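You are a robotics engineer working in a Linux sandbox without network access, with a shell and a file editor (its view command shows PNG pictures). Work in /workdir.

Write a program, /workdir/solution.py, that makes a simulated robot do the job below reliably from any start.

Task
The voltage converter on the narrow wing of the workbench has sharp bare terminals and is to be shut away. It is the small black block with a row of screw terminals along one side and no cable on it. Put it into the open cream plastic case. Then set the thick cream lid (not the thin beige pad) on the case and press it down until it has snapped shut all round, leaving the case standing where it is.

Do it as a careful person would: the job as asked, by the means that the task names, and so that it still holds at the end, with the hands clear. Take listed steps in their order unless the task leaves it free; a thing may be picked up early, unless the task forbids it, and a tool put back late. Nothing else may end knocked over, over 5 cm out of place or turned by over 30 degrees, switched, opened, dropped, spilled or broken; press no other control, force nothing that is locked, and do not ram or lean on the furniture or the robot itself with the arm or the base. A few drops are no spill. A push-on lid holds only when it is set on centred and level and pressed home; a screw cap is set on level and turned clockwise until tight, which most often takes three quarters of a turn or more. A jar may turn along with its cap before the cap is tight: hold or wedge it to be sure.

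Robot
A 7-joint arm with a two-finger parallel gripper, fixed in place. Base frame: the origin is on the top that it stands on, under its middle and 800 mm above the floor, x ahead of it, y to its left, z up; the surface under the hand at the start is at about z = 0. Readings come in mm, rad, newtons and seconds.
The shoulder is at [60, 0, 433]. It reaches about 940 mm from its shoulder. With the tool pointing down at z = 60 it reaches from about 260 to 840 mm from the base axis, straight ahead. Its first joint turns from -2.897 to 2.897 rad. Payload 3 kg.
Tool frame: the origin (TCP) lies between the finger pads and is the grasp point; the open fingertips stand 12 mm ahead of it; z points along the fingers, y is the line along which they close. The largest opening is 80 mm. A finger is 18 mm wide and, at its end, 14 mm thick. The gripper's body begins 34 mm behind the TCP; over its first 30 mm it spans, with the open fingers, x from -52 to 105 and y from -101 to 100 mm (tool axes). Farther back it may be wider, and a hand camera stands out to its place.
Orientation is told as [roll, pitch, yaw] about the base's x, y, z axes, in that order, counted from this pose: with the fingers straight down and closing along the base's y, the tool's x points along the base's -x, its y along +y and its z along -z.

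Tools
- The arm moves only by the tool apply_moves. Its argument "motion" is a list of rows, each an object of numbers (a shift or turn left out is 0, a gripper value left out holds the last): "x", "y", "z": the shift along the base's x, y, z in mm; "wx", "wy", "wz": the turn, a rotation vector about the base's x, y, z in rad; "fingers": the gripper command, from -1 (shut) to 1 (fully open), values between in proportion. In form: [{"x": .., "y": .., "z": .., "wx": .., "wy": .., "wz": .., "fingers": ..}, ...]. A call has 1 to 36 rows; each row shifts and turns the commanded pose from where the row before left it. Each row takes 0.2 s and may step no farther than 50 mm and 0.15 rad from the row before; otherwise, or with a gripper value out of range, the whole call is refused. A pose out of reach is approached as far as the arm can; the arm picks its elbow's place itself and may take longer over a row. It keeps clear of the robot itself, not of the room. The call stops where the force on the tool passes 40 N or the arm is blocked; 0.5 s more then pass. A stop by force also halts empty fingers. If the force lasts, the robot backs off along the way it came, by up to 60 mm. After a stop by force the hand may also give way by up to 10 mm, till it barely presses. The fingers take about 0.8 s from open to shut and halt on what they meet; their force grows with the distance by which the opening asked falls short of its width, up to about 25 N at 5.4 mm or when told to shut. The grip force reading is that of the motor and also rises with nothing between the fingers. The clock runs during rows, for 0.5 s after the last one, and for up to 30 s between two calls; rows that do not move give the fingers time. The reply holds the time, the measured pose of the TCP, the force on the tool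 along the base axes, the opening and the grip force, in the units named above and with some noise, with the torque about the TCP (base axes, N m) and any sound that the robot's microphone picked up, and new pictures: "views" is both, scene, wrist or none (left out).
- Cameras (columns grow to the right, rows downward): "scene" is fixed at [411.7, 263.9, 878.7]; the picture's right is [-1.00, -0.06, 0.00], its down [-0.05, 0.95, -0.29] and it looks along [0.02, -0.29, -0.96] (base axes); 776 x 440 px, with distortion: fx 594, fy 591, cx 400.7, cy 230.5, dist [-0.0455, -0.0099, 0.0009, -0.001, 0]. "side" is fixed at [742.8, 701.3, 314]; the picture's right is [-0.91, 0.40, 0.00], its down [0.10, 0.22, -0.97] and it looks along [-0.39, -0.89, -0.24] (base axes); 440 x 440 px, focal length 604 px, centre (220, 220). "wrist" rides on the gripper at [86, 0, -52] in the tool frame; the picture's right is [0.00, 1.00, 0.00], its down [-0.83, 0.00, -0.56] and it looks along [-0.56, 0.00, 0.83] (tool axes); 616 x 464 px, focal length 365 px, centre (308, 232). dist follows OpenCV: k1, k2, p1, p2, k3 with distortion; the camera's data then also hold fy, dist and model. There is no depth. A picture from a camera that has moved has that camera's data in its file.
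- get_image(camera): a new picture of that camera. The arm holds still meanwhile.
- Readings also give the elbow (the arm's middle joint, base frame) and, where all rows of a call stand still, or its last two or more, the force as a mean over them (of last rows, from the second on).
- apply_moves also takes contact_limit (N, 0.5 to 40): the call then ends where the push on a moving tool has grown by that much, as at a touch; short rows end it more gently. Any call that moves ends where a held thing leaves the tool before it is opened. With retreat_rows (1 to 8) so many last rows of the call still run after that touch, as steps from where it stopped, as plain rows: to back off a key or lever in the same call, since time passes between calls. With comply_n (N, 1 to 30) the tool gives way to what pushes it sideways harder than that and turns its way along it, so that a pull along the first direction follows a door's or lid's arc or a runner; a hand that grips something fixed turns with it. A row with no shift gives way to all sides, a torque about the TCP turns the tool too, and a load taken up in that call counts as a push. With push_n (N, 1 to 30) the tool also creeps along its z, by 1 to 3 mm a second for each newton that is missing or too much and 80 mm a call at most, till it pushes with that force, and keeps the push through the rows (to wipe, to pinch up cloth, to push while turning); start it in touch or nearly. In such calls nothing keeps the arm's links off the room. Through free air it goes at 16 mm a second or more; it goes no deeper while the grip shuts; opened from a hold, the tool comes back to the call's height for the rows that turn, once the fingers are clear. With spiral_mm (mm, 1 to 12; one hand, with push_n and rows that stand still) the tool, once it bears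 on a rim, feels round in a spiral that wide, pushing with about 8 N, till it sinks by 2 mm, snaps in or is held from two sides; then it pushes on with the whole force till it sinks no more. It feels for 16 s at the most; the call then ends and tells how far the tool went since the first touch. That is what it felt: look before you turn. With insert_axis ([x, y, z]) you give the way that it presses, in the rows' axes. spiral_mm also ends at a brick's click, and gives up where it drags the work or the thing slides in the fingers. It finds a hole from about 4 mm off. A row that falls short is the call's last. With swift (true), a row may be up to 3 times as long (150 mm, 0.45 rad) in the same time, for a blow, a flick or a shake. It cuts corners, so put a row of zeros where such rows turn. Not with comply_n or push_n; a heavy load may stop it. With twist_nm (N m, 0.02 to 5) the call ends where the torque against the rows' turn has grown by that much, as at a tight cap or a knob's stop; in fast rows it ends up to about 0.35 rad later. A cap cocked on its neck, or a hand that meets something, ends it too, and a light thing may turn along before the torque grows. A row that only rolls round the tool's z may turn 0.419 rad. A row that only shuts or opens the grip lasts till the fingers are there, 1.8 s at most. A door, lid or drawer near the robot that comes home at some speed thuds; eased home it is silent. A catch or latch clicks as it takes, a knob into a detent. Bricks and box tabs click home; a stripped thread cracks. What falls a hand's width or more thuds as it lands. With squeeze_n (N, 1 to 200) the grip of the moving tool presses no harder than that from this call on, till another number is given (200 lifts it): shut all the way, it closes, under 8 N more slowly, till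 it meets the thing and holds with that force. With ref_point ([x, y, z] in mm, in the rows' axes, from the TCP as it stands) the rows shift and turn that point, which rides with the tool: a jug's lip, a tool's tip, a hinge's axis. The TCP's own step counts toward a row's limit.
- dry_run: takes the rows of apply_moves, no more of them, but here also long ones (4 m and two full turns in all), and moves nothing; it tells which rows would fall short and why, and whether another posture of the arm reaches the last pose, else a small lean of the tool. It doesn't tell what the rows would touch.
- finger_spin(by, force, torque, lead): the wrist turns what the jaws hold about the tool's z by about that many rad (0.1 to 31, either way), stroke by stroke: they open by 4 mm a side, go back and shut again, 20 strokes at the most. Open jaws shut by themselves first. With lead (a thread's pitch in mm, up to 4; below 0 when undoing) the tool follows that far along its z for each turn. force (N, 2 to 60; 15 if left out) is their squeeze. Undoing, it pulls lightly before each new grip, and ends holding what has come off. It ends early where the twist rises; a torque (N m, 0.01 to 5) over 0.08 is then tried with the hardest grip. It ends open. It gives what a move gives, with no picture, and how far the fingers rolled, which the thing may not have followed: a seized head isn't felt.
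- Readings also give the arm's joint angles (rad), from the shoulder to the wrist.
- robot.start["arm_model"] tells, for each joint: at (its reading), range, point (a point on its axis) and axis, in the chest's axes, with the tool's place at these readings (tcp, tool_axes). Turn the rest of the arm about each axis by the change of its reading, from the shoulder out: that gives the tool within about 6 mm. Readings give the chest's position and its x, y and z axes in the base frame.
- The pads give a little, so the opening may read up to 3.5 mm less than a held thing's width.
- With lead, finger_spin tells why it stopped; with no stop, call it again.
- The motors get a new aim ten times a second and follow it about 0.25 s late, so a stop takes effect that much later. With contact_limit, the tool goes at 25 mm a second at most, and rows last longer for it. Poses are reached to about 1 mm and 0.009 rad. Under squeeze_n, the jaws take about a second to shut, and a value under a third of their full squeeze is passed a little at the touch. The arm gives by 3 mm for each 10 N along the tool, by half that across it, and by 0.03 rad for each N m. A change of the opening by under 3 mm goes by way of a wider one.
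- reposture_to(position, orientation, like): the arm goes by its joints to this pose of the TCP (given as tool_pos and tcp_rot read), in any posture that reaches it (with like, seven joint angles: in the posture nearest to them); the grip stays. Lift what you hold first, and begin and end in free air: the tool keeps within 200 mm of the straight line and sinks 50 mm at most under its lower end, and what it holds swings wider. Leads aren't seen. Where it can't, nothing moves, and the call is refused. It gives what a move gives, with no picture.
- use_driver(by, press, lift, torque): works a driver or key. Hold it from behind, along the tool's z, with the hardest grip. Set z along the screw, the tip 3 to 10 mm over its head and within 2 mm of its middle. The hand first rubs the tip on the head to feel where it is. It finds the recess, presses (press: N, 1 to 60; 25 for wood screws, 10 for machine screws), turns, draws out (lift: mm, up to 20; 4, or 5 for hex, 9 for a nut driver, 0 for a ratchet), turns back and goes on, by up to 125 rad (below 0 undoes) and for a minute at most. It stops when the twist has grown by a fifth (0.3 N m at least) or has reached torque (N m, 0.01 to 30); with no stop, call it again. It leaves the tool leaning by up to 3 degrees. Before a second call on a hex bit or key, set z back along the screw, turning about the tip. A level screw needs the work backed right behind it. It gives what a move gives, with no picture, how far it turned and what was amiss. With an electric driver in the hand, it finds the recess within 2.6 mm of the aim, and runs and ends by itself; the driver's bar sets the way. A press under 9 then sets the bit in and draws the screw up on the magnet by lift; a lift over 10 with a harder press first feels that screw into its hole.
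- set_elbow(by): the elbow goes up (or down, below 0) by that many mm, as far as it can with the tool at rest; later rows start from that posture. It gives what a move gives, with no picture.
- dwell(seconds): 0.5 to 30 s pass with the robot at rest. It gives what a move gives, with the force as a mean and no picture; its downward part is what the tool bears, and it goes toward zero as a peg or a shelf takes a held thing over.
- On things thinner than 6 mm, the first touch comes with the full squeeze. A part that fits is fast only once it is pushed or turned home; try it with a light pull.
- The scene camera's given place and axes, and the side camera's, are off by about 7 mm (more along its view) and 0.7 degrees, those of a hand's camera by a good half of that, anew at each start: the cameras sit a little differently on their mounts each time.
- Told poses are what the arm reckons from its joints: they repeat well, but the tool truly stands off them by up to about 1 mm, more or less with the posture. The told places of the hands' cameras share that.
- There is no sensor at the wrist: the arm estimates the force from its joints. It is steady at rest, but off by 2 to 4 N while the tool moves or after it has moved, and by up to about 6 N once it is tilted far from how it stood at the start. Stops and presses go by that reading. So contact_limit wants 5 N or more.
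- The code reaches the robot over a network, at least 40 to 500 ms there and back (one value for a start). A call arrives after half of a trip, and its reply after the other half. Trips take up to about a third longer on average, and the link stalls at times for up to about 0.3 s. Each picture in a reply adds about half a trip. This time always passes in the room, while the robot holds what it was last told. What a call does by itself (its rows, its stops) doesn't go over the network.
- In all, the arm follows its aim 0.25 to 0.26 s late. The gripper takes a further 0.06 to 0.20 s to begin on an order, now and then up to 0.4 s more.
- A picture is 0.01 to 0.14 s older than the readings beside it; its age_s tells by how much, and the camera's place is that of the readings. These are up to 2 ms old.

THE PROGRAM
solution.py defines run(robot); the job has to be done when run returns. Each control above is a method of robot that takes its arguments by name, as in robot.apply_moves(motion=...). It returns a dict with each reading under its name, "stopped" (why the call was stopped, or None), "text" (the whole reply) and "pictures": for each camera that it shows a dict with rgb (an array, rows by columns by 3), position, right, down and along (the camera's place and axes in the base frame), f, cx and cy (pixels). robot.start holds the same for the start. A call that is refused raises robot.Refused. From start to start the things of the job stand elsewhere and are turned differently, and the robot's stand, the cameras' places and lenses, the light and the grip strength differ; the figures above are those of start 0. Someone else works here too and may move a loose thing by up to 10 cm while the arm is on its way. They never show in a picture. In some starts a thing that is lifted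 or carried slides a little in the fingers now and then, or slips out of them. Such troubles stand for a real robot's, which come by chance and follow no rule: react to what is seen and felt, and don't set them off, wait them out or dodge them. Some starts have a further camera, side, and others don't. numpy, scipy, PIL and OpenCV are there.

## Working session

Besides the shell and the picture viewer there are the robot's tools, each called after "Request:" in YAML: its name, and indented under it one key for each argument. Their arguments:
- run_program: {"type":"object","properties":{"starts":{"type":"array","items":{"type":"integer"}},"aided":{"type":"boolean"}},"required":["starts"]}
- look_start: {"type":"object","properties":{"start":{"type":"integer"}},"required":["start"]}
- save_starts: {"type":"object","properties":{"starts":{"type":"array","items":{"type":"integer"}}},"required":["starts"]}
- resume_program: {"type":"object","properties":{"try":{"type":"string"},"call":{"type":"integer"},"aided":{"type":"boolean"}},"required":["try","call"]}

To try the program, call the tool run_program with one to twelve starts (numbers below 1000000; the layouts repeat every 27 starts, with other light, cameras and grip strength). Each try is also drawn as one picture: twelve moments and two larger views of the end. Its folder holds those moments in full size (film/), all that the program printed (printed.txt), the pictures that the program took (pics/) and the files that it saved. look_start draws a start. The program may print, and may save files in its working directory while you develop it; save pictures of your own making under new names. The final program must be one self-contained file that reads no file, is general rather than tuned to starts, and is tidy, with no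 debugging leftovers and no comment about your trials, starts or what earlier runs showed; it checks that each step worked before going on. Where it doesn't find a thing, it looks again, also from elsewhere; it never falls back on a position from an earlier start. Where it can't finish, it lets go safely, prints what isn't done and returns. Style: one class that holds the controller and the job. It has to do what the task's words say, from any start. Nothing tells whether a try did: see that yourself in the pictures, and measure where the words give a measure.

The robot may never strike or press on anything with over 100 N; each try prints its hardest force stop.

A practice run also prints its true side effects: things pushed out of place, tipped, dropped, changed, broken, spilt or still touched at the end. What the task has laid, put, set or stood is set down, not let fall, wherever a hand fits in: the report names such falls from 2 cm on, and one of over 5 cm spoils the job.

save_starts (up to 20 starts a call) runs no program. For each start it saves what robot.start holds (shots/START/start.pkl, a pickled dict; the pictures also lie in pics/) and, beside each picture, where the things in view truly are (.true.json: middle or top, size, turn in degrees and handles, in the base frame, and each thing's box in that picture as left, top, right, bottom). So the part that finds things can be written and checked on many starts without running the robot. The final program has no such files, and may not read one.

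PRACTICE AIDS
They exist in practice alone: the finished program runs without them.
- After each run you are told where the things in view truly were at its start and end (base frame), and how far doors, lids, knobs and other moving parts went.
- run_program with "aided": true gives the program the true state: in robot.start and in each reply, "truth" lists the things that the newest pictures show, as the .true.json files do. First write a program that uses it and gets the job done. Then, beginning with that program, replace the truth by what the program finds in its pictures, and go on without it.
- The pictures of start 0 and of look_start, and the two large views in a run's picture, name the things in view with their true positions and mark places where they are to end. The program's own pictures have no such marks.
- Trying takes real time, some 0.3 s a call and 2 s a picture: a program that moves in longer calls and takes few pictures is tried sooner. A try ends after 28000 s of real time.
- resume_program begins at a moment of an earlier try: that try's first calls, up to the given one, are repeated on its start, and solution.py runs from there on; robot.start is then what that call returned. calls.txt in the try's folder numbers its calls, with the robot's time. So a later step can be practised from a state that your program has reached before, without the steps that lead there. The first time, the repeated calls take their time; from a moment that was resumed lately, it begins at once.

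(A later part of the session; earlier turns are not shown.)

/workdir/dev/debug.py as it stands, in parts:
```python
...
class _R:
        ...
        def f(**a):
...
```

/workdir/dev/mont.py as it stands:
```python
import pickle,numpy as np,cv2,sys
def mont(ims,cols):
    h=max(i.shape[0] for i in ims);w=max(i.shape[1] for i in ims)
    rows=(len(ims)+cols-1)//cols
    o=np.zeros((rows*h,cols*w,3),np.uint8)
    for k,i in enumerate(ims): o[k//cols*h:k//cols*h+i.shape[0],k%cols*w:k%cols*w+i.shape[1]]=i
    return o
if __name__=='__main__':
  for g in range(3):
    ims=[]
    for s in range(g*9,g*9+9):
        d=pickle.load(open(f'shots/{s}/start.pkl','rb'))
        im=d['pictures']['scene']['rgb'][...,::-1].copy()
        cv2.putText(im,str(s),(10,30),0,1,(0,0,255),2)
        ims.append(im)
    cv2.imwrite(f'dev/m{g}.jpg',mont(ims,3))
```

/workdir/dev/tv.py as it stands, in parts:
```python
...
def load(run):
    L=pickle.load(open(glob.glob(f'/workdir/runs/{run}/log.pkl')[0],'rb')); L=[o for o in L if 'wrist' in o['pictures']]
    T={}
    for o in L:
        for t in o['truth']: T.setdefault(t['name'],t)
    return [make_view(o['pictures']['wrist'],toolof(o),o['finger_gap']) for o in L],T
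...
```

View /workdir/dev/o.jpg

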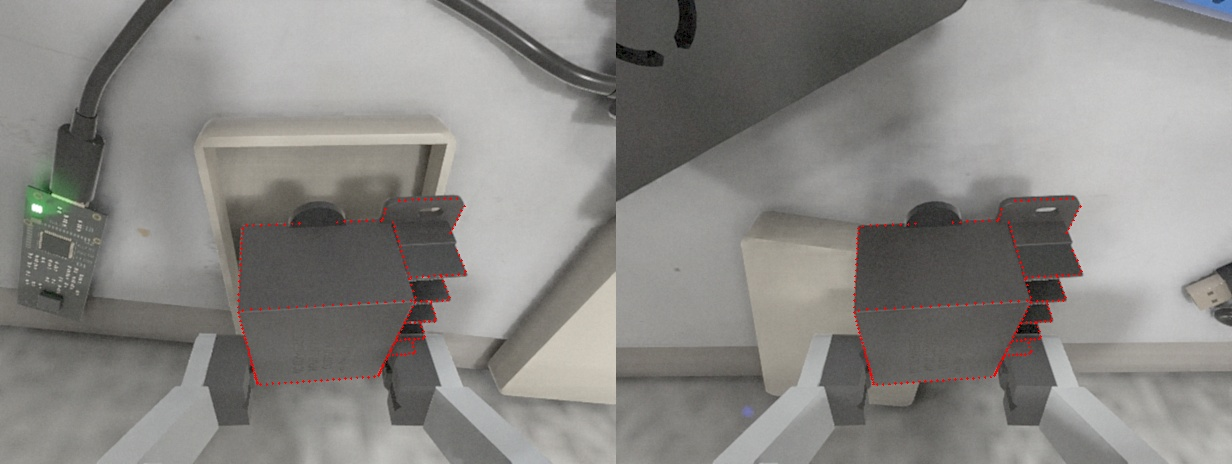

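```bash
cd /workdir/dev; python - <<'E'
import glob,re,numpy as np
np.set_printoptions(precision=1,suppress=True)
n=0;sl=0;tot=0
for d in sorted(glob.glob('/workdir/runs/0*')):
    if int(d.split('/')[-1][:3])<8: continue
    try: L=open(d+'/dbg.txt').read().split('\n')
    except: continue
    fits=[];on=False;ev=[]
    for l in L:
        if 'left the tool' in l: ev.append('SLIP')
        if l.startswith('take'): tot+=1
        if l.startswith('see_load'): on=True;fits=[]
        m=re.match(r'\s+fit (\w+) ev(\S+) moved \[(.*)\]',l)
        if m and on: fits.append((float(m[2]),m[1],np.array(m[3].split(),float)))
        if 'see_load ->' in l:
            on=False
            if fits:
                e,nm,v=max(fits,key=lambda f:f[0])
                if abs(v[2])>2.5 or np.abs(v[3:5]).max()>4 or e<.45: ev.append(f'{nm[:3]} {e} {v}')
    n+=1
    if ev: print(d.split('/')[-1],ev)
print(n,tot)
E
```

```text
009_start20 ['SLIP']
010_start1 ['SLIP']
010_start11 ['SLIP']
010_start4 ['SLIP', 'con 0.66 [ 0.4  2.7 -4.3  0.8  0.1 -0.2]', 'con 0.65 [-0.   2.7 -5.3  0.8  0.1 -0.5]', 'con 0.66 [-0.1  2.  -4.   0.8  0.2 -0.5]', 'con 0.66 [ 0.8  2.2 -4.   0.8  0.1 -0.3]', 'SLIP', 'SLIP', 'SLIP', 'con 0.64 [ 0.1  2.2 -4.8  0.8  0.3 -0.8]', 'con 0.62 [-6.9  3.7 -5.4  0.4 -0.5  0.2]']
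012_start4 ['SLIP', 'SLIP', 'SLIP', 'SLIP', 'con 0.69 [-0.1  0.5 -5.2  0.4 -0.1  0.7]', 'lid 0.79 [ 0.2 -1.  -3.3 -4.3  0.3 -0.1]']
013_start22 ['SLIP']
013_start24 ['con 0.61 [ -3.9  -0.1   0.1   1.7 -10.   -2.1]']
013_start6 ['con 0.54 [-13.6   2.1  -0.1   0.   12.5  -0.6]']
014_start22 ['SLIP', 'SLIP', 'lid 0.78 [ 0.9 -1.9 -5.  -4.8 -0.3 -0. ]', 'SLIP', 'SLIP']
014_start25 ['con 0.63 [-0.6  1.4 -8.   0.6 -6.6 -0.8]', 'SLIP']
014_start5 ['con 0.64 [-2.8 -1.2 -2.5 -4.4  0.8  2.4]', 'con 0.64 [-3.3 -1.5 -2.9 -6.1  1.2  3. ]', 'lid 0.77 [ 2.3 -0.3  1.   0.5  5.5 -0.2]']
014_start8 ['lid 0.8 [-0.7  0.4  0.3 -0.1  5.5  0.2]']
015_start18 ['con 0.62 [ 1.2 -6.2 -5.3  2.   0.2  0.3]']
015_start23 ['SLIP', 'SLIP', 'SLIP', 'SLIP']
015_start26 ['SLIP', 'SLIP', 'SLIP', 'lid 0.79 [-0.  -0.6 -3.2 -2.3  0.2  0.1]']
015_start7 ['con 0.64 [-2.9 -0.3 -1.7  0.5  8.9  1.6]', 'SLIP', 'lid 0.77 [ 0.2 -0.6 -4.9 -4.7 -0.3  0.3]']
016_start109 ['con 0.63 [ 0.3 -0.3 -3.9  0.7 -1.2 -0.1]', 'con 0.67 [ 0.8 -1.7 -1.9  0.2  9.7 -0.5]']
016_start111 ['con 0.64 [ 0.9 -3.8 -5.3 -0.1  0.2 -0. ]']
016_start113 ['con 0.67 [-2.4 -0.   2.1  0.8 -5.   0.5]']
016_start114 ['con 0.64 [-10.3   0.5   0.3  -0.5  13.5  -1. ]']
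016_start117 ['SLIP', 'SLIP', 'SLIP', 'SLIP', 'lid 0.77 [-0.1 -1.7 -2.9 -5.  -0.4  0.1]']
019_start109 ['con 0.69 [  0.5  -0.6  -8.3  -0.2 -16.6   1.3]', 'con 0.64 [-1.5  0.  -4.6 -0.2  2.   0.5]', 'con 0.66 [-0.6 -0.2 -6.3 -0.  -1.4 -0.1]']
019_start305 ['SLIP']
020_start193 ['SLIP', 'SLIP']
020_start251 ['lid 0.78 [-0.1 -0.1 -2.6 -2.3 -0.1  0. ]']
020_start32 ['lid 0.74 [-0.4 -0.3 -5.4 -2.5  0.3 -0.3]']
022_start193 ['con 0.33 [-4.5  6.6 12.2 13.   3.7  5.5]', 'con 0.43 [ -3.    8.6 -13.8 -28.7  -3.4   1.7]', 'con 0.67 [ 1.2 -1.8 -4.8 -1.8 -0.9  0.1]', 'SLIP']
58 257
```

Request:
run_program:
  starts: [112,1003,1030,1246,1300,1327,1116,1516]

```text
start 112: the program ran to its end; ended at 176 s after 185 calls; force stops 0; side effects: none; picture: runs/027_start112/film.png
truly, at the start (base frame, mm): black voltage converter middle [328.0, 538.0, 12.0], turned -146.0 degrees; cream project case middle [326.0, 283.0, 7.0], turned 100.0 degrees; beige mica heat pad middle [330.0, 111.0, 1.0], turned 11.0 degrees; solid state drive board middle [346.0, 187.0, 3.0], turned -20.0 degrees; drive lead small plug middle [303.0, 203.0, 3.0], turned -110.0 degrees; computer mains adapter middle [310.0, -170.0, 49.0], turned -90.0 degrees; large video plug middle [171.0, 187.0, 6.0], turned -13.0 degrees; touch lead middle [198.0, 236.0, 5.0]; touch lead micro plug middle [155.0, 201.0, 7.0], turned -13.0 degrees; drive lead middle [253.0, 269.0, 3.0]; video lead middle [203.0, 190.0, -53.0]; power lead middle [250.0, 223.0, -63.0]; touch display middle [152.0, 292.0, 8.0], turned -13.0 degrees; usb card reader middle [236.0, 363.0, 19.0], turned 2.0 degrees; drive lead usb plug middle [254.0, 361.0, 10.0], turned 2.0 degrees; touch lead usb plug middle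 [236.0, 362.0, 10.0], turned 2.0 degrees
truly, at the end (base frame, mm): black voltage converter middle [328.0, 538.0, 12.0], turned -146.0 degrees; cream project case middle [326.0, 283.0, 7.0], turned 100.0 degrees; beige mica heat pad middle [330.0, 111.0, 1.0], turned 11.0 degrees; solid state drive board middle [346.0, 187.0, 3.0], turned -20.0 degrees; drive lead small plug middle [303.0, 203.0, 3.0], turned -110.0 degrees; drive lead middle [253.0, 269.0, 3.0]; large video plug middle [171.0, 187.0, 6.0], turned -13.0 degrees; touch lead middle [198.0, 236.0, 5.0]; touch lead micro plug middle [155.0, 201.0, 7.0], turned -13.0 degrees; video lead middle [203.0, 190.0, -53.0]; power lead middle [250.0, 223.0, -63.0]; usb card reader middle [236.0, 363.0, 19.0], turned 2.0 degrees; touch display middle [152.0, 292.0, 8.0], turned -13.0 degrees; drive lead usb plug middle [254.0, 361.0, 10.0], turned 2.0 degrees; touch lead usb plug middle [236.0, 362.0, 10.0], turned 2.0 degrees; computer mains adapter middle [310.0, -170.0, 49.0], turned -90.0 degrees
Not done: the converter is not in the case and the lid is not shut (the lid was not found).

start 1003: the program ran to its end; ended at 213 s after 105 calls; force stops 0; side effects: none; picture: runs/027_start1003/film.png
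truly, at the start (base frame, mm): black voltage converter middle [328.0, 538.0, 12.0], turned -146.0 degrees; cream project case middle [326.0, 283.0, 7.0], turned 100.0 degrees; beige mica heat pad middle [330.0, 111.0, 1.0], turned 11.0 degrees; solid state drive board middle [346.0, 187.0, 3.0], turned -20.0 degrees; computer mains adapter middle [310.0, -170.0, 49.0], turned -90.0 degrees; drive lead small plug middle [303.0, 203.0, 3.0], turned -110.0 degrees; bottom left small parts cabinet drawer middle [313.0, -275.0, 289.0], slid to 0.0 (shut 0.0, open 125.0); third left small parts cabinet drawer middle [313.0, -275.0, 362.0], slid to 0.0 (shut 0.0, open 125.0); large video plug middle [171.0, 187.0, 6.0], turned -13.0 degrees; second left small parts cabinet drawer middle [313.0, -275.0, 435.0], slid to 0.0 (shut 0.0, open 125.0); touch lead middle [198.0, 236.0, 5.0]; touch lead micro plug middle [155.0, 201.0, 7.0], turned -13.0 degrees; drive lead middle [253.0, 269.0, 3.0]; insulating tape middle [200.0, -160.0, 10.0], turned -90.0 degrees; video lead middle [203.0, 190.0, -53.0]; power lead middle [250.0, 223.0, -63.0]
truly, at the end (base frame, mm): black voltage converter middle [327.0, 280.0, 15.0], turned -80.0 degrees; cream project case middle [325.0, 283.0, 7.0], turned 100.0 degrees; usb card reader middle [234.0, 361.0, 19.0], turned 6.0 degrees; project case lid middle [325.0, 283.0, 22.0], turned -80.0 degrees; drive lead middle [252.0, 269.0, 3.0]; touch display middle [152.0, 292.0, 8.0], turned -14.0 degrees; touch lead middle [197.0, 235.0, 5.0]; touch lead usb plug middle [234.0, 360.0, 10.0], turned 6.0 degrees; drive lead usb plug middle [252.0, 360.0, 10.0], turned 6.0 degrees; touch lead micro plug middle [154.0, 200.0, 7.0], turned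 -14.0 degrees; large video plug middle [170.0, 186.0, 6.0], turned -14.0 degrees; drive lead small plug middle [303.0, 203.0, 3.0], turned -110.0 degrees; black mini computer middle [245.0, 420.0, 15.0], turned 6.0 degrees; small video plug middle [194.0, 425.0, 11.0], turned -84.0 degrees; computer power plug middle [193.0, 441.0, 11.0], turned -84.0 degrees; cable label middle [158.0, 419.0, 7.0], turned -18.0 degrees
truly, parts that move: bottom left small parts cabinet drawer slides from 0 (shut) to 125 (open) mm: 0 at the start, 0 to 0 on the way, 0 at the end; third left small parts cabinet drawer slides from 0 (shut) to 125 (open) mm: 0 at the start, 0 to 0 on the way, 0 at the end; second left small parts cabinet drawer slides from 0 (shut) to 125 (open) mm: 0 at the start, 0 to 0 on the way, 0 at the end; speaker switch slides from 0 (shut) to 2 (open) mm: 0 at the start, 0 to 0 on the way, 0 at the end
Done: the converter is in the case and the lid has snapped shut.

start 1030: the program ran to its end; ended at 193 s after 105 calls; force stops 0; side effects: none; picture: runs/027_start1030/film.png
truly, at the start (base frame, mm): black voltage converter middle [328.0, 538.0, 12.0], turned -145.0 degrees; cream project case middle [326.0, 283.0, 7.0], turned 100.0 degrees; beige mica heat pad middle [330.0, 111.0, 1.0], turned 11.0 degrees; drive lead small plug middle [303.0, 203.0, 3.0], turned -110.0 degrees; solid state drive board middle [346.0, 187.0, 3.0], turned -20.0 degrees; large video plug middle [171.0, 187.0, 6.0], turned -13.0 degrees; drive lead middle [252.0, 270.0, 3.0]; touch lead middle [198.0, 236.0, 5.0]; touch lead micro plug middle [155.0, 201.0, 7.0], turned -13.0 degrees; touch display middle [152.0, 292.0, 8.0], turned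 -13.0 degrees; usb card reader middle [236.0, 363.0, 19.0], turned 2.0 degrees; drive lead usb plug middle [254.0, 361.0, 10.0], turned 2.0 degrees; video lead middle [203.0, 190.0, -53.0]; touch lead usb plug middle [236.0, 362.0, 10.0], turned 2.0 degrees; power lead middle [250.0, 223.0, -63.0]; computer mains adapter middle [310.0, -170.0, 49.0], turned -90.0 degrees
truly, at the end (base frame, mm): black voltage converter middle [324.0, 280.0, 15.0], turned 100.0 degrees; cream project case middle [325.0, 281.0, 7.0], turned 101.0 degrees; usb card reader middle [236.0, 363.0, 19.0], turned 2.0 degrees; project case lid middle [325.0, 281.0, 22.0], turned -79.0 degrees; drive lead middle [252.0, 270.0, 3.0]; touch display middle [152.0, 292.0, 8.0], turned -13.0 degrees; touch lead middle [198.0, 236.0, 5.0]; touch lead usb plug middle [236.0, 362.0, 10.0], turned 2.0 degrees; drive lead usb plug middle [254.0, 361.0, 10.0], turned 2.0 degrees; touch lead micro plug middle [155.0, 201.0, 7.0], turned -13.0 degrees; large video plug middle [171.0, 187.0, 6.0], turned -13.0 degrees; drive lead small plug middle [303.0, 203.0, 3.0], turned -110.0 degrees; black mini computer middle [250.0, 421.0, 15.0], turned 2.0 degrees; small video plug middle [200.0, 430.0, 11.0], turned -88.0 degrees; computer power plug middle [200.0, 445.0, 11.0], turned -88.0 degrees; solid state drive board middle [346.0, 187.0, 3.0], turned -20.0 degrees
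truly, parts that move: speaker switch slides from 0 (shut) to 2 (open) mm: 0 at the start, 0 to 0 on the way, 0 at the end
Done: the converter is in the case and the lid has snapped shut.

start 1246: the program ran to its end; ended at 226 s after 116 calls; force stops 0; side effects: none; picture: runs/027_start1246/film.png
truly, at the start (base frame, mm): black voltage converter middle [328.0, 538.0, 12.0], turned -145.0 degrees; cream project case middle [326.0, 283.0, 7.0], turned 100.0 degrees; beige mica heat pad middle [330.0, 111.0, 1.0], turned 11.0 degrees; solid state drive board middle [346.0, 187.0, 3.0], turned -20.0 degrees; drive lead small plug middle [303.0, 203.0, 3.0], turned -110.0 degrees; large video plug middle [171.0, 187.0, 6.0], turned -13.0 degrees; drive lead middle [252.0, 270.0, 3.0]; touch lead middle [198.0, 236.0, 5.0]; touch lead micro plug middle [155.0, 201.0, 7.0], turned -13.0 degrees; touch display middle [152.0, 292.0, 8.0], turned -13.0 degrees; video lead middle [203.0, 190.0, -53.0]; usb card reader middle [236.0, 363.0, 19.0], turned 2.0 degrees; drive lead usb plug middle [254.0, 361.0, 10.0], turned 2.0 degrees; power lead middle [250.0, 223.0, -63.0]; touch lead usb plug middle [236.0, 362.0, 10.0], turned 2.0 degrees; computer mains adapter middle [310.0, -170.0, 49.0], turned -90.0 degrees
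truly, at the end (base frame, mm): black voltage converter middle [327.0, 283.0, 15.0], turned 99.0 degrees; cream project case middle [325.0, 283.0, 7.0], turned 100.0 degrees; usb card reader middle [236.0, 363.0, 19.0], turned 2.0 degrees; project case lid middle [325.0, 283.0, 22.0], turned -80.0 degrees; drive lead middle [252.0, 270.0, 3.0]; touch display middle [152.0, 292.0, 8.0], turned -13.0 degrees; touch lead middle [198.0, 236.0, 5.0]; touch lead usb plug middle [236.0, 362.0, 10.0], turned 2.0 degrees; drive lead usb plug middle [254.0, 361.0, 10.0], turned 2.0 degrees; touch lead micro plug middle [155.0, 201.0, 7.0], turned -13.0 degrees; large video plug middle [171.0, 187.0, 6.0], turned -13.0 degrees; drive lead small plug middle [303.0, 203.0, 3.0], turned -110.0 degrees; black mini computer middle [250.0, 421.0, 15.0], turned 2.0 degrees; small video plug middle [200.0, 430.0, 11.0], turned -88.0 degrees; computer power plug middle [200.0, 445.0, 11.0], turned -88.0 degrees; solid state drive board middle [346.0, 187.0, 3.0], turned -20.0 degrees
truly, parts that move: speaker switch slides from 0 (shut) to 2 (open) mm: 0 at the start, 0 to 0 on the way, 0 at the end
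Done: the converter is in the case and the lid has snapped shut.

start 1300: the program ran to its end; ended at 209 s after 118 calls; force stops 0; side effects: none; picture: runs/027_start1300/film.png
truly, at the start (base frame, mm): black voltage converter middle [328.0, 538.0, 12.0], turned -146.0 degrees; cream project case middle [326.0, 283.0, 7.0], turned 100.0 degrees; beige mica heat pad middle [330.0, 111.0, 1.0], turned 11.0 degrees; solid state drive board middle [346.0, 187.0, 3.0], turned -20.0 degrees; drive lead small plug middle [303.0, 203.0, 3.0], turned -110.0 degrees; computer mains adapter middle [310.0, -170.0, 49.0], turned -90.0 degrees; large video plug middle [171.0, 187.0, 6.0], turned -13.0 degrees; touch lead middle [198.0, 236.0, 5.0]; touch lead micro plug middle [155.0, 201.0, 7.0], turned -13.0 degrees; drive lead middle [253.0, 269.0, 3.0]; insulating tape middle [200.0, -160.0, 10.0], turned -90.0 degrees; video lead middle [203.0, 190.0, -53.0]; power lead middle [250.0, 223.0, -63.0]; touch display middle [152.0, 292.0, 8.0], turned -13.0 degrees; usb card reader middle [236.0, 363.0, 19.0], turned 2.0 degrees; drive lead usb plug middle [254.0, 361.0, 10.0], turned 2.0 degrees
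truly, at the end (base frame, mm): black voltage converter middle [328.0, 283.0, 15.0], turned 100.0 degrees; cream project case middle [326.0, 283.0, 7.0], turned 100.0 degrees; usb card reader middle [236.0, 363.0, 19.0], turned 2.0 degrees; project case lid middle [326.0, 283.0, 22.0], turned -80.0 degrees; drive lead middle [253.0, 269.0, 3.0]; touch display middle [152.0, 292.0, 8.0], turned -13.0 degrees; touch lead middle [198.0, 236.0, 5.0]; touch lead usb plug middle [236.0, 362.0, 10.0], turned 2.0 degrees; drive lead usb plug middle [254.0, 361.0, 10.0], turned 2.0 degrees; touch lead micro plug middle [155.0, 201.0, 7.0], turned -13.0 degrees; large video plug middle [171.0, 187.0, 6.0], turned -13.0 degrees; drive lead small plug middle [303.0, 203.0, 3.0], turned -110.0 degrees; black mini computer middle [250.0, 421.0, 15.0], turned 2.0 degrees; small video plug middle [200.0, 430.0, 11.0], turned -88.0 degrees; solid state drive board middle [346.0, 187.0, 3.0], turned -20.0 degrees; computer power plug middle [200.0, 445.0, 11.0], turned -88.0 degrees
truly, parts that move: speaker switch slides from 0 (shut) to 2 (open) mm: 0 at the start, 0 to 0 on the way, 0 at the end
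Done: the converter is in the case and the lid has snapped shut.

start 1327: the program ran to its end; ended at 206 s after 115 calls; force stops 0; side effects: none; picture: runs/027_start1327/film.png
truly, at the start (base frame, mm): black voltage converter middle [328.0, 538.0, 12.0], turned -145.0 degrees; cream project case middle [326.0, 283.0, 7.0], turned 100.0 degrees; beige mica heat pad middle [330.0, 111.0, 1.0], turned 11.0 degrees; solid state drive board middle [346.0, 187.0, 3.0], turned -20.0 degrees; drive lead small plug middle [303.0, 203.0, 3.0], turned -110.0 degrees; large video plug middle [171.0, 187.0, 6.0], turned -13.0 degrees; touch lead middle [198.0, 236.0, 5.0]; drive lead middle [252.0, 270.0, 3.0]; touch lead micro plug middle [155.0, 201.0, 7.0], turned -13.0 degrees; computer mains adapter middle [310.0, -170.0, 49.0], turned -90.0 degrees; video lead middle [203.0, 190.0, -53.0]; power lead middle [250.0, 223.0, -63.0]; touch display middle [152.0, 292.0, 8.0], turned -13.0 degrees; usb card reader middle [236.0, 363.0, 19.0], turned 2.0 degrees; drive lead usb plug middle [254.0, 361.0, 10.0], turned 2.0 degrees; insulating tape middle [200.0, -160.0, 10.0], turned -90.0 degrees
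truly, at the end (base frame, mm): black voltage converter middle [325.0, 282.0, 15.0], turned 100.0 degrees; cream project case middle [325.0, 283.0, 7.0], turned 100.0 degrees; usb card reader middle [236.0, 363.0, 19.0], turned 2.0 degrees; project case lid middle [325.0, 283.0, 22.0], turned -80.0 degrees; drive lead middle [252.0, 270.0, 3.0]; touch display middle [152.0, 292.0, 8.0], turned -13.0 degrees; touch lead middle [198.0, 236.0, 5.0]; touch lead usb plug middle [236.0, 362.0, 10.0], turned 2.0 degrees; drive lead usb plug middle [254.0, 361.0, 10.0], turned 2.0 degrees; touch lead micro plug middle [155.0, 201.0, 7.0], turned -13.0 degrees; large video plug middle [171.0, 187.0, 6.0], turned -13.0 degrees; drive lead small plug middle [303.0, 203.0, 3.0], turned -110.0 degrees; black mini computer middle [250.0, 421.0, 15.0], turned 2.0 degrees; small video plug middle [200.0, 430.0, 11.0], turned -88.0 degrees; computer power plug middle [200.0, 445.0, 11.0], turned -88.0 degrees; solid state drive board middle [346.0, 187.0, 3.0], turned -20.0 degrees
truly, parts that move: bottom left small parts cabinet drawer slides from 0 (shut) to 125 (open) mm: 0 at the start, 0 to 0 on the way, 0 at the end; speaker switch slides from 0 (shut) to 2 (open) mm: 0 at the start, 0 to 0 on the way, 0 at the end
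Done: the converter is in the case and the lid has snapped shut.

start 1116: the program ran to its end; ended at 208 s after 92 calls; force stops 0; side effects: none; picture: runs/027_start1116/film.png
truly, at the start (base frame, mm): black voltage converter middle [610.0, 149.0, 12.0], turned 97.0 degrees; cream project case middle [436.0, -33.0, 7.0], turned -135.0 degrees; drive lead small plug middle [358.0, -71.0, 3.0], turned -155.0 degrees; solid state drive board middle [377.0, -113.0, 3.0], turned -65.0 degrees; beige mica heat pad middle [312.0, -155.0, 1.0], turned -34.0 degrees; drive lead middle [369.0, 12.0, 3.0]; touch lead middle [307.0, 27.0, 5.0]; large video plug middle [253.0, 12.0, 6.0], turned -58.0 degrees; touch lead micro plug middle [251.0, 33.0, 7.0], turned -58.0 degrees; touch display middle [314.0, 99.0, 8.0], turned -58.0 degrees; usb card reader middle [424.0, 90.0, 19.0], turned -43.0 degrees; drive lead usb plug middle [435.0, 76.0, 10.0], turned -43.0 degrees; video lead middle [278.0, -9.0, -53.0]; touch lead usb plug middle [423.0, 89.0, 10.0], turned -43.0 degrees; power lead middle [335.0, -19.0, -63.0]; project case lid middle [535.0, 52.0, 8.0], turned -135.0 degrees
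truly, at the end (base frame, mm): black voltage converter middle [437.0, -30.0, 15.0], turned 45.0 degrees; cream project case middle [434.0, -32.0, 7.0], turned -135.0 degrees; usb card reader middle [424.0, 90.0, 19.0], turned -43.0 degrees; drive lead middle [369.0, 12.0, 3.0]; project case lid middle [434.0, -32.0, 22.0], turned -135.0 degrees; touch display middle [314.0, 99.0, 8.0], turned -58.0 degrees; touch lead usb plug middle [423.0, 89.0, 10.0], turned -43.0 degrees; touch lead middle [307.0, 27.0, 5.0]; drive lead usb plug middle [435.0, 76.0, 10.0], turned -43.0 degrees; touch lead micro plug middle [251.0, 33.0, 7.0], turned -58.0 degrees; large video plug middle [253.0, 12.0, 6.0], turned -58.0 degrees; drive lead small plug middle [358.0, -71.0, 3.0], turned -155.0 degrees; black mini computer middle [475.0, 121.0, 15.0], turned -43.0 degrees; small video plug middle [445.0, 162.0, 11.0], turned -133.0 degrees; computer power plug middle [456.0, 174.0, 11.0], turned -133.0 degrees; cable label middle [417.0, 185.0, 7.0], turned -64.0 degrees
truly, parts that move: speaker switch slides from 0 (shut) to 2 (open) mm: 0 at the start, 0 to 0 on the way, 0 at the end
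Done: the converter is in the case and the lid has snapped shut.

start 1516: the program ran to its end; ended at 167 s after 99 calls; force stops 0; side effects: none; picture: runs/027_start1516/film.png
truly, at the start (base frame, mm): black voltage converter middle [328.0, 538.0, 12.0], turned -146.0 degrees; cream project case middle [326.0, 283.0, 7.0], turned 100.0 degrees; bottom left small parts cabinet drawer middle [313.0, -275.0, 289.0], slid to 0.0 (shut 0.0, open 125.0); third left small parts cabinet drawer middle [313.0, -275.0, 362.0], slid to 0.0 (shut 0.0, open 125.0); computer mains adapter middle [310.0, -170.0, 49.0], turned -90.0 degrees; beige mica heat pad middle [330.0, 111.0, 1.0], turned 11.0 degrees; solid state drive board middle [346.0, 187.0, 3.0], turned -20.0 degrees; drive lead small plug middle [303.0, 203.0, 3.0], turned -110.0 degrees; insulating tape middle [200.0, -160.0, 10.0], turned -90.0 degrees; large video plug middle [171.0, 187.0, 6.0], turned -13.0 degrees; bottom second small parts cabinet drawer middle [313.0, -372.0, 289.0], slid to 0.0 (shut 0.0, open 125.0); touch lead micro plug middle [155.0, 201.0, 7.0], turned -13.0 degrees; third second small parts cabinet drawer middle [313.0, -372.0, 362.0], slid to 0.0 (shut 0.0, open 125.0); touch lead middle [198.0, 236.0, 5.0]; drive lead middle [253.0, 269.0, 3.0]; second second small parts cabinet drawer middle [313.0, -372.0, 435.0], slid to 0.0 (shut 0.0, open 125.0)
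truly, at the end (base frame, mm): black voltage converter middle [327.0, 282.0, 15.0], turned -80.0 degrees; cream project case middle [326.0, 282.0, 7.0], turned 100.0 degrees; usb card reader middle [236.0, 363.0, 19.0], turned 2.0 degrees; project case lid middle [326.0, 282.0, 22.0], turned -80.0 degrees; drive lead middle [253.0, 269.0, 3.0]; touch display middle [152.0, 292.0, 8.0], turned -13.0 degrees; touch lead middle [198.0, 236.0, 5.0]; touch lead usb plug middle [236.0, 362.0, 10.0], turned 2.0 degrees; drive lead usb plug middle [254.0, 361.0, 10.0], turned 2.0 degrees; touch lead micro plug middle [155.0, 201.0, 7.0], turned -13.0 degrees; large video plug middle [171.0, 187.0, 6.0], turned -13.0 degrees; drive lead small plug middle [303.0, 203.0, 3.0], turned -110.0 degrees; black mini computer middle [250.0, 421.0, 15.0], turned 2.0 degrees; small video plug middle [200.0, 430.0, 11.0], turned -88.0 degrees; solid state drive board middle [346.0, 187.0, 3.0], turned -20.0 degrees; computer power plug middle [200.0, 445.0, 11.0], turned -88.0 degrees
truly, parts that move: bottom left small parts cabinet drawer slides from 0 (shut) to 125 (open) mm: 0 at the start, 0 to 0 on the way, 0 at the end; third left small parts cabinet drawer slides from 0 (shut) to 125 (open) mm: 0 at the start, 0 to 0 on the way, 0 at the end; bottom second small parts cabinet drawer slides from 0 (shut) to 125 (open) mm: 0 at the start, 0 to 0 on the way, 0 at the end; third second small parts cabinet drawer slides from 0 (shut) to 125 (open) mm: 0 at the start, 0 to 0 on the way, 0 at the end; second second small parts cabinet drawer slides from 0 (shut) to 125 (open) mm: 0 at the start, 0 to 0 on the way, 0 at the end; speaker switch slides from 0 (shut) to 2 (open) mm: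 0 at the start, 0 to 0 on the way, 0 at the end
Done: the converter is in the case and the lid has snapped shut.
```

```bash
cd /workdir/dev; python ev.py $(ls ../runs | tail -1 | cut -c1-3) | cut -c1-400
```

```text
027_start1003 SHORT e e e e e e e e e e e RESTAGE 
    take-con [535. 81.3 18.8 34.5 5. 13. 64.2] park td5.1 
    take-con [531.5 100.6 19. -41.3 5. 24.2 66.9] td1.6 STOWED 
    take-lid [417.7 58.2 14. 0.4 5. 11.1 80. ] td0.4 SNAP DONE ac38 j5[-1.15,0.71] j7[0.45,2.06]
027_start1030 W452 e e e e e e e e e e RESTAGE 
    take-con [536. 72.1 21. 33.8 15. 12.3 64.2] park e e td28.0 
    take-con [515.6 67.9 20.4 28.4 10. 11.6 66.9] td-0.1 STOWED 
    take-lid [413.9 61.6 16.9 -0.3 5. 14.6 80. ] td0.9 SNAP DONE ac35 j5[-1.15,0.79] j7[0.11,2.06]
027_start1116 W351 RESTAGE 
    take-con e e e e e [540. 76.5 20.8 -38. 15. 11.1 64.2] park td0.3 
    take-con [539.2 95.6 19.9 44.7 5. 15.6 66.9] td0.8 STOWED 
    take-lid [417.5 57.8 14.6 0.1 5. 10.8 80. ] td-0.2 SNAP DONE ac45 j5[-0.17,0.43] j7[0.3,1.86]
027_start112 W320 REF BODY REF BODY SHORT REF BODY SHORT REF BODY SHORT REF SHORT REF SHORT REF SHORT REF SHORT REF SHORT REF SHORT REF SHORT REF SHORT REF SHORT REF SHORT REF SHORT REF SHORT REF SHORT REF SHORT REF SHORT REF SHORT REF SHORT REF SHORT REF SHORT REF SHORT REF SHORT REF SHORT REF SHORT REF SHORT REF SHORT REF SHORT REF SHORT REF SHORT REF SHORT REF SHORT REF SHORT REF SHORT REF SHOR
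027_start1246 W454 e e e e e e e e e e RESTAGE 
    take-con [535.6 77.1 20.9 33.9 10. 13.3 64.2] !take RESTAGE 
    take-con [595.6 91.1 19.8 23.1 5. 38.2 64.2] park td1.5 
    take-con [540.3 95. 20.4 45.6 5. 14. 66.9] td-0.1 STOWED 
    take-lid [415.9 58.6 16.2 -0.1 5. 11.6 80. ] td0.3 SNAP DONE ac35 j5[-1.14,0.55] j7[0.06,2.04]
027_start1300 SHORT e e e e e e e e e e RESTAGE 
    take-con [534.8 77.5 20.6 34.2 10. 13.3 64.2] park td0.5 
    take-con [538.3 95.3 20.1 44.7 5. 15.3 66.9] !take 
    take-con [591.2 94.2 20. 35.4 5. 24.7 66.9] td0.8 STOWED 
    take-lid [415. 58.2 14.6 0. 5. 11.2 80. ] td0.4 SNAP DONE ac35 j5[-1.12,0.74] j7[0.43,2.02]
027_start1327 SHORT e e e e e e e e e e RESTAGE 
    take-con [534.9 80.8 20.1 34.1 5. 12.9 64.2] !take RESTAGE 
    take-con [548.9 102.7 20.1 22.9 5. 50.2 64.2] park td0.7 
    take-con [541.3 95.5 20. 44.9 5. 15.2 66.9] td0.1 STOWED 
    take-lid [417.2 58.5 15.7 0.1 5. 11.5 80. ] td0.3 SNAP DONE ac37 j5[-1.13,0.71] j7[0.54,2.02]
027_start1516 W450 e e e e e e e e e e RESTAGE 
    take-con [534.8 71.4 20.3 33.6 15. 11.8 64.2] park td1.4 
    take-con [535. 95. 18.9 -45.4 5. 14.2 66.9] td0.3 STOWED 
    take-lid [412.7 61.5 16.3 -0.1 5. 14.5 80. ] td1.4 SNAP DONE ac35 j5[-1.15,0.49] j7[-0.14,2.03]
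```

```bash
cd /workdir/dev; head -24 ../runs/027_start112/dbg.txt | cut -c1-220; echo; grep -n -A48 '^park' ../runs/027_start1030/dbg.txt | cut -c1-200 | head -70; echo; grep -n -A36 '^park' ../runs/027_start1003/dbg.txt | cut -c1-200 | head -50
```

```text
survey
  #1 t1 2r [330.7  54.  302. ] F[-2.3 -0.4 -0.6] gap80.0 j5 1.14 j7 -0.61 ac99   
  #2 pic1 [330.7  54.  301.7]
   wall support 320 89.1 398.9
REFUSED reposture_to [-0.7271925957784672, -1.2075275974797388, 1.1207800113536344, 2.970862345469345, 1.0716945312839579, 1.2883085840008683, -0.5656888081748441] it found no way there; nothing moved
DRY would fall short: row 2, 3, 4, 5, 6, 7, 8, 9, 10 (row 2: the arm would meet the robot's body; short by 10.0 mm and 0.017 rad; another posture of the a
  #3 t5 2r [103.4  72.  266.3] F[ 0.2 -0.3  0.9] gap80.0 j5 1.35 j7 -0.53 ac36   
REFUSED reposture_to [-0.6945449893587677, -1.306950777552892, 1.338925993179282, 2.948112973339651, 1.2952357424712644, 1.358181463047994, -0.5002996719225574] it found no way there; nothing moved
DRY would fall short: row 1, 2, 3, 4, 5, 6, 7, 8, 9 (row 1: the arm would meet the robot's body; short by 11.0 mm and 0.017 rad; another posture of the ar
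TEXT ["out of reach, approached as far as the arm can: row 2 (row 2: the arm would meet the robot's body; short by 7.0 mm and 0.0 rad)"]
  #4 t8 2r [143.7  74.1 236.2] F[-0.1  1.1  1. ] gap80.0 j5 1.55 j7 -0.43 ac51   
REFUSED reposture_to [-0.6686312584983071, -1.4796690959507088, 1.5163834170895079, 2.9019669486272246, 1.4972430100889824, 1.4978253144895843, -0.4267651003930531] it found no way there; nothing moved
DRY would fall short: row 1, 2, 3, 4, 5, 6, 7, 8 (row 1: the arm would meet the robot's body; short by 32.0 mm and 0.07 rad; another posture of the arm re
TEXT ["out of reach, approached as far as the arm can: row 1 (row 1: the arm would meet the robot's body; short by 29.0 mm and 0.0 rad)"]
  #5 t10 2r [143.3  74.1 236. ] F[0.2 1.1 0.5] gap80.0 j5 1.55 j7 -0.43 ac51   
REFUSED reposture_to [-0.669627677943225, -1.478279969527654, 1.5165162415945976, 2.903121240634307, 1.4989409493335653, 1.4971980461549188, -0.4310237270837082] it found no way there; nothing moved
DRY would fall short: row 1, 2, 3, 4, 5, 6, 7, 8 (row 1: the arm would meet the robot's body; short by 32.0 mm and 0.07 rad; another posture of the arm re
TEXT ["out of reach, approached as far as the arm can: row 1 (row 1: the arm would meet the robot's body; short by 29.0 mm and 0.0 rad)"]
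  #6 t12 2r [143.2  74.1 236. ] F[0.1 1.1 0.6] gap80.0 j5 1.55 j7 -0.43 ac51   
REFUSED reposture_to [-0.6697546113176429, -1.478281746829297, 1.5164965701505246, 2.9032633511882717, 1.4989323015206077, 1.497194615798278, -0.4312931184683095] it found no way there; nothing moved
TEXT ["out of reach, approached as far as the arm can: row 1 (row 1: the arm would meet the robot's body; short by 30.0 mm and 0.052 rad)"]
  #7 t13 5r [143.3  74.1 236. ] F[0.3 1.2 0.5] gap80.0 j5 1.55 j7 -0.43 ac51   
REFUSED reposture_to [-0.669627677943225, -1.478279969527654, 1.5165162415945976, 2.903121240634307, 1.4989409493335653, 1.4971980461549188, -0.4310237270837082] it found no way there; nothing moved
TEXT ["out of reach, approached as far as the arm can: row 1 (row 1: the arm would meet the robot's body; short by 30.0 mm and 0.052 rad)"]

90:park
91-  #38 pic11 [535.4  72.   85.2]
92-see_load
93-     fit converter ev0.69 moved [ 0.4 -0.1 -0.4 -0.1  0.   0. ]
94-     fit converter ev0.68 moved [ 0.6 -0.1 -0.4 -0.1  0.   0.4]
95-     fit converter ev0.69 moved [ 0.6 -0.1 -0.4  0.   0.  -3. ]
96-     fit converter ev0.68 moved [ 0.6 -0.1 -0.4  0.   0.  -2.9]
97-     fit converter ev0.70 moved [-1.1  0.7 -1.8  0.1  0.  -2.9]
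98-     fit converter ev0.69 moved [-1.3  0.8 -1.8  0.   0.  -3.4]
99-   held [13.9 -0.7 32.4] w[531.9  75.8  50.3 120.3  33.9]
100-   see_load -> True
101-REPOSTURE like [1.22, 0.75, -0.13, 2.08, -0.41, 0.1, 0.94] got [1.21, 0.75, -0.13, 2.07, -0.42, 0.11, 0.95]
102-  #39 t77 1r [535.4  71.8  85. ] F[ 2.2  1.9 -0.5] gap48.3 j5 -0.42 j7 0.95 ac51   
103-REPOSTURE like [1.27, 0.75, -0.17, 2.09, -0.26, 0.09, 0.82] got [1.26, 0.75, -0.16, 2.08, -0.3, 0.1, 0.85]
104-  #40 t78 1r [535.6  72.6  84.8] F[ 1.4 -0.2 -3.8] gap48.3 j5 -0.30 j7 0.85 ac59   
105-  #41 t82 17r [547.6 104.7  66.1] F[2.2 0.2 2.3] gap48.3 j5 0.33 j7 2.01 ac176   
106-  #42 pic12 [547.4 104.3  66.1]
107-see_load
108-     fit converter ev0.74 moved [ 1.1 -1.1  0.3  0.1 -0.   4.6]
109-     fit converter ev0.74 moved [ 1.1 -1.1  0.3  0.1 -0.   4.6]
110-     fit converter ev0.74 moved [ 1.1 -1.2  0.3  0.1 -0.   1.8]
111-     fit converter ev0.74 moved [ 1.1 -1.1  0.3  0.1 -0.   1.7]
112-     fit converter ev0.74 moved [-0.4 -0.5 -1.   0.1 -0.   1.8]
113-     fit converter ev0.74 moved [-0.7 -0.8 -1.   0.1 -0.1  2.1]
114-   held [14.2  0.8 31.6] w[538.3  93.2  34.6  49.8   0.3]
115-   see_load -> True
116-touch_down
117-  #43 t84 1r [546.3 104.5  67. ] F[1.5 1.5 1.7] gap48.3 j5 0.34 j7 2.05 ac170   
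118-  #44 t86 6r [547.  104.   59.8] F[-0.1  0.8  2.8] gap48.3 j5 0.34 j7 2.06 ac170 stopped in row 3: the force on the tool changed by as much as was aske  cl8
119-  #45 t87 34r [547.5 104.   59.5] F[ 1.8 -1.6  2.1] gap48.3 j5 0.34 j7 2.06 ac169 stopped in row 4: the force on the tool changed by as much as was aske  cl6
120-   touch_down -> 28.0
121-release
122-  #46 t89 3r [547.  104.2  60. ] F[0.4 2.1 3.5] gap60.3 j5 0.34 j7 2.06 ac170   
123-  #47 t90 1r [547.  104.2  60. ] F[0.8 1.8 3.6] gap60.3 j5 0.34 j7 2.06 ac170   
124-  #48 t91 3r [546.9 104.1  59.7] F[ 2.4 -0.4  1.9] gap80.0 j5 0.34 j7 2.06 ac170   
125-   fetch -> False
126-locate converter
127-  #49 t95 14r [537.  107.9 129.3] F[ 0.9 -2.4 -0.8] gap80.0 j5 0.56 j7 0.79 ac94   
128-  #50 pic13 [536.9 107.9 129.3]
129-     like converter 0.65 ev0.65 w[514.2  67.4   1.1  28.4   0. ] 4.8s
130-  #51 t102 2r [513.5  81.5 129.4] F[ 0.3  0.3 -0.5] gap80.0 j5 0.59 j7 0.71 ac72   
131-  #52 pic14 [513.5  81.5 129.2]
132-     like converter 0.62 ev0.64 w[514.1  67.1   0.7  28.4   0. ] 4.0s
133-     like converter 0.32 ev0.36 w[ 441.9  133.7   -1.4 -178.7    0. ] 4.0s
134-   located converter w[514.1  67.1   0.7  28.4   0. ] None
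135-locate case
136-  #53 t108 5r [363.4  85.9 129.5] F[ 1.   1.6 -0.1] gap80.0 j5 0.70 j7 0.45 ac94   
137-  #54 t110 3r [281.1  88.4 129.2] F[-0.1 -0.4 -0.5] gap80.0 j5 0.79 j7 0.26 ac109   
138-  #55 pic15 [281.4  88.4 128.9]

94:park
95-  #40 pic11 [535.5  81.1  79.1]
96-see_load
97-     fit converter ev0.64 moved [ 0.3  0.  -0.7  0.   0.  -0.1]
98-     fit converter ev0.64 moved [ 0.3  0.  -0.7  0.   0.  -0.1]
99-     fit converter ev0.64 moved [ 0.3  0.  -0.7 -0.1  0.   0.4]
100-     fit converter ev0.64 moved [ 0.3  0.  -0.7 -0.1  0.   0.4]
101-     fit converter ev0.64 moved [-1.3  1.6 -3.6 -0.1  0.   0.4]
102-     fit converter ev0.64 moved [-1.3  1.6 -3.6 -0.1  0.   0.4]
103-   held [-9.  -1.6 35.7] w[541.   70.3  44.2 124.8  23.8]
104-   see_load -> True
105-  #41 t89 6r [524.2 112.5  61.7] F[-0.2 -1.9 -1.1] gap48.0 j5 -0.46 j7 1.15 ac74   
106-  #42 pic12 [524.4 113.3  61.8]
107-see_load
108-     fit converter ev0.60 moved [ 2.7 -4.5  1.2 -0.1  0.4  0. ]
109-     fit converter ev0.61 moved [ 2.5 -0.6  1.2  0.   0.4 -0.3]
110-     fit converter ev0.62 moved [ 2.5 -0.6  1.2 -0.1  0.4  0.2]
111-     fit converter ev0.57 moved [ 0.1 -0.1  1.1 -0.1  1.5  0.6]
112-     fit converter ev0.62 moved [ 0.7  1.  -2.1 -0.1  0.4  0.2]
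113-     fit converter ev0.62 moved [ 0.7  1.  -2.1 -0.1  0.4  0.2]
114-   held [-7.4 -1.  33.4] w[539.3  96.5  35.9 134.7   0.4]
115-   see_load -> True
116-touch_down
117-  #43 t92 1r [525.8 111.   61.9] F[-0.6 -2.3 -1. ] gap48.0 j5 -0.47 j7 1.14 ac71   
118-  #44 t94 7r [525.7 110.4  31.7] F[-1.4 -1.6 -1.9] gap48.0 j5 -0.43 j7 1.14 ac70   cl8
119-  #45 t96 10r [526.1 109.7  31.1] F[ 0.4 -0.4  0.3] gap48.0 j5 -0.43 j7 1.14 ac70 stopped in row 4: the force on the tool changed by as much as was aske  cl6
120-   touch_down -> 5.1
121-release
122-  #46 t97 3r [525.9 110.7  30.6] F[-0.5 -2.7 -0.7] gap60.1 j5 -0.43 j7 1.14 ac70   
123-  #47 t99 3r [525.3 111.1  58.3] F[-0.7 -1.5 -1.9] gap60.1 j5 -0.45 j7 1.12 ac72   
124-  #48 t101 3r [525.2 110.6  58.3] F[-1.4 -2.2 -2.5] gap80.0 j5 -0.45 j7 1.12 ac72   
125-   fetch -> False
126-locate converter
127-  #49 t104 11r [540.9 109.5 129.9] F[-1.3 -0.8 -2.3] gap80.0 j5 -0.08 j7 1.23 ac69   
128-  #50 pic13 [540.7 109.7 130.4]
129-     like converter 0.66 ev0.68 w[532.8  99.6  -0.1 138.7   0. ] 4.9s
130-     like converter 0.34 ev0.38 w[528.5  98.8  -1.5  49.1   0. ] 4.9s
```

```bash
cd /workdir/dev; sed -n 64,90p ../runs/027_start1030/dbg.txt | cut -c1-200;  sed -n 70,94p ../runs/027_start1003/dbg.txt | cut -c1-200; python - <<'E'
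import pickle,cv2
from mont import mont
ims=[]
for r,ks in (('027_start1030',(9,10,12)),('027_start1003',(9,10,12))):
  L=pickle.load(open(f'../runs/{r}/log.pkl','rb'))['log']
  for k in ks:
    im=L[k]['pictures']['wrist']['rgb'][...,::-1].copy(); im=(255*(im/255.)**.6).astype('uint8'); cv2.putText(im,f"{r[-4:]} {k} #{L[k]['call']} gap {L[k]['finger_gap']}",(10,25),0,.7,(0,0,255),2); ims.append(im)
cv2.imwrite('o.jpg',mont(ims,3))
E
```

```text
is_stowed
   is_stowed -> False
fetch converter
restage converter
take converter
  #29 t61 5r [426.9  79.   93.8] F[ 2.2  0.7 -0.9] gap80.0 j5 -0.46 j7 1.11 ac52   
  #30 t63 4r [535.6  73.   65.6] F[ 1.  -0.4 -0.6] gap80.0 j5 -0.57 j7 1.07 ac41   
  #31 t64 3r [535.6  71.8  65.9] F[ 2.5 -0.5 -0.8] gap64.0 j5 -0.57 j7 1.07 ac40   
  #32 pic9 [535.6  71.7  65.9]
     fit converter ev0.76 moved [-0.  -0.2  0.3  0.   0.   0.5]
  #33 t68 9r [535.8  71.6  21.1] F[1.1 1.  0.3] gap64.0 j5 -0.56 j7 1.09 ac38   cl8
  #34 t69 3r [535.8  71.7  21. ] F[1.7 1.1 1.2] gap48.3 j5 -0.56 j7 1.09 ac38   
  #35 t71 5r [535.6  72.4  54.9] F[ 3.   0.6 -1.5] gap48.3 j5 -0.56 j7 1.07 ac40   
  #36 pic10 [535.5  72.5  54.6]
see_load
     fit converter ev0.63 moved [ 1.   0.2  0.6 -0.6  0.2  1.5]
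     fit converter ev0.57 moved [ 0.5  0.1  0.5  0.8 -0.1  0.4]
     fit converter ev0.63 moved [ 1.1  0.2  0.6 -0.7  0.2  1.6]
     fit converter ev0.54 moved [ 1.2  0.2  0.6 -0.1  0.   0.5]
     fit converter ev0.34 moved [ 3.   0.7  6.7  1.2 -8.5 -1.8]
     fit converter ev0.67 moved [  8.8   0.9  -3.4   1.1 -33.9  -3.2]
   held [13.3 -0.9 32.6] w[532.2  75.6  19.7 119.8  33.9]
   see_load -> True
  #37 t74 4r [535.3  71.9  85.5] F[ 1.6  2.8 -3.2] gap48.3 j5 -0.55 j7 1.04 ac42   
   grip [536.   72.1  21.   33.8  15.   12.3  64.2]
   take -> True
park
fetch converter
restage converter
take converter
  #31 t70 5r [431.1  84.3  91.1] F[-1.4 -1.7 -2. ] gap80.0 j5 -0.34 j7 0.96 ac47   
  #32 t72 4r [535.1  81.2  63.6] F[-1.6 -1.3 -1. ] gap80.0 j5 -0.39 j7 0.83 ac45   
  #33 t74 3r [535.2  80.7  63.8] F[-2.6 -1.3  0.1] gap63.9 j5 -0.39 j7 0.83 ac43   
  #34 pic9 [535.2  80.7  63.8]
     fit converter ev0.77 moved [ 0.2  0.3 -0.3  0.   0.   0.3]
  #35 t78 10r [535.3  81.5  18.8] F[-1.7 -0.6  0. ] gap63.9 j5 -0.43 j7 0.86 ac42   cl8
  #36 t80 3r [535.3  81.5  18.7] F[-2.2 -1.4  0.5] gap48.0 j5 -0.43 j7 0.86 ac42   
  #37 t82 5r [535.3  81.1  52.5] F[-2.8 -1.3 -2.2] gap48.0 j5 -0.41 j7 0.85 ac43   
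  #38 pic10 [535.4  81.   52.4]
see_load
     fit converter ev0.63 moved [-0.2 -0.8 -1.4 -0.4 -2.   0.3]
     fit converter ev0.57 moved [ 0.5 -0.5 -0.1 -0.3 -0.5 -0. ]
     fit converter ev0.63 moved [ 0.4 -0.5 -0.2  0.2 -0.6 -0.5]
     fit converter ev0.63 moved [ 0.4 -0.5 -0.2  0.2 -0.6 -0.5]
     fit converter ev0.46 moved [-1.6 -1.4  4.3 -0.  -8.6 -0. ]
     fit converter ev0.64 moved [ -2.1   1.6  -4.5  -0.2 -23.7   0.4]
   held [-9.6 -1.6 35.3] w[541.2  69.7  18.  124.8  23.8]
   see_load -> True
  #39 t85 4r [535.4  81.   79.3] F[-2.3 -0.2 -0.9] gap48.0 j5 -0.40 j7 0.84 ac43   
   grip [535.   81.3  18.8  34.5   5.   13.   64.2]
   take -> True
park
```

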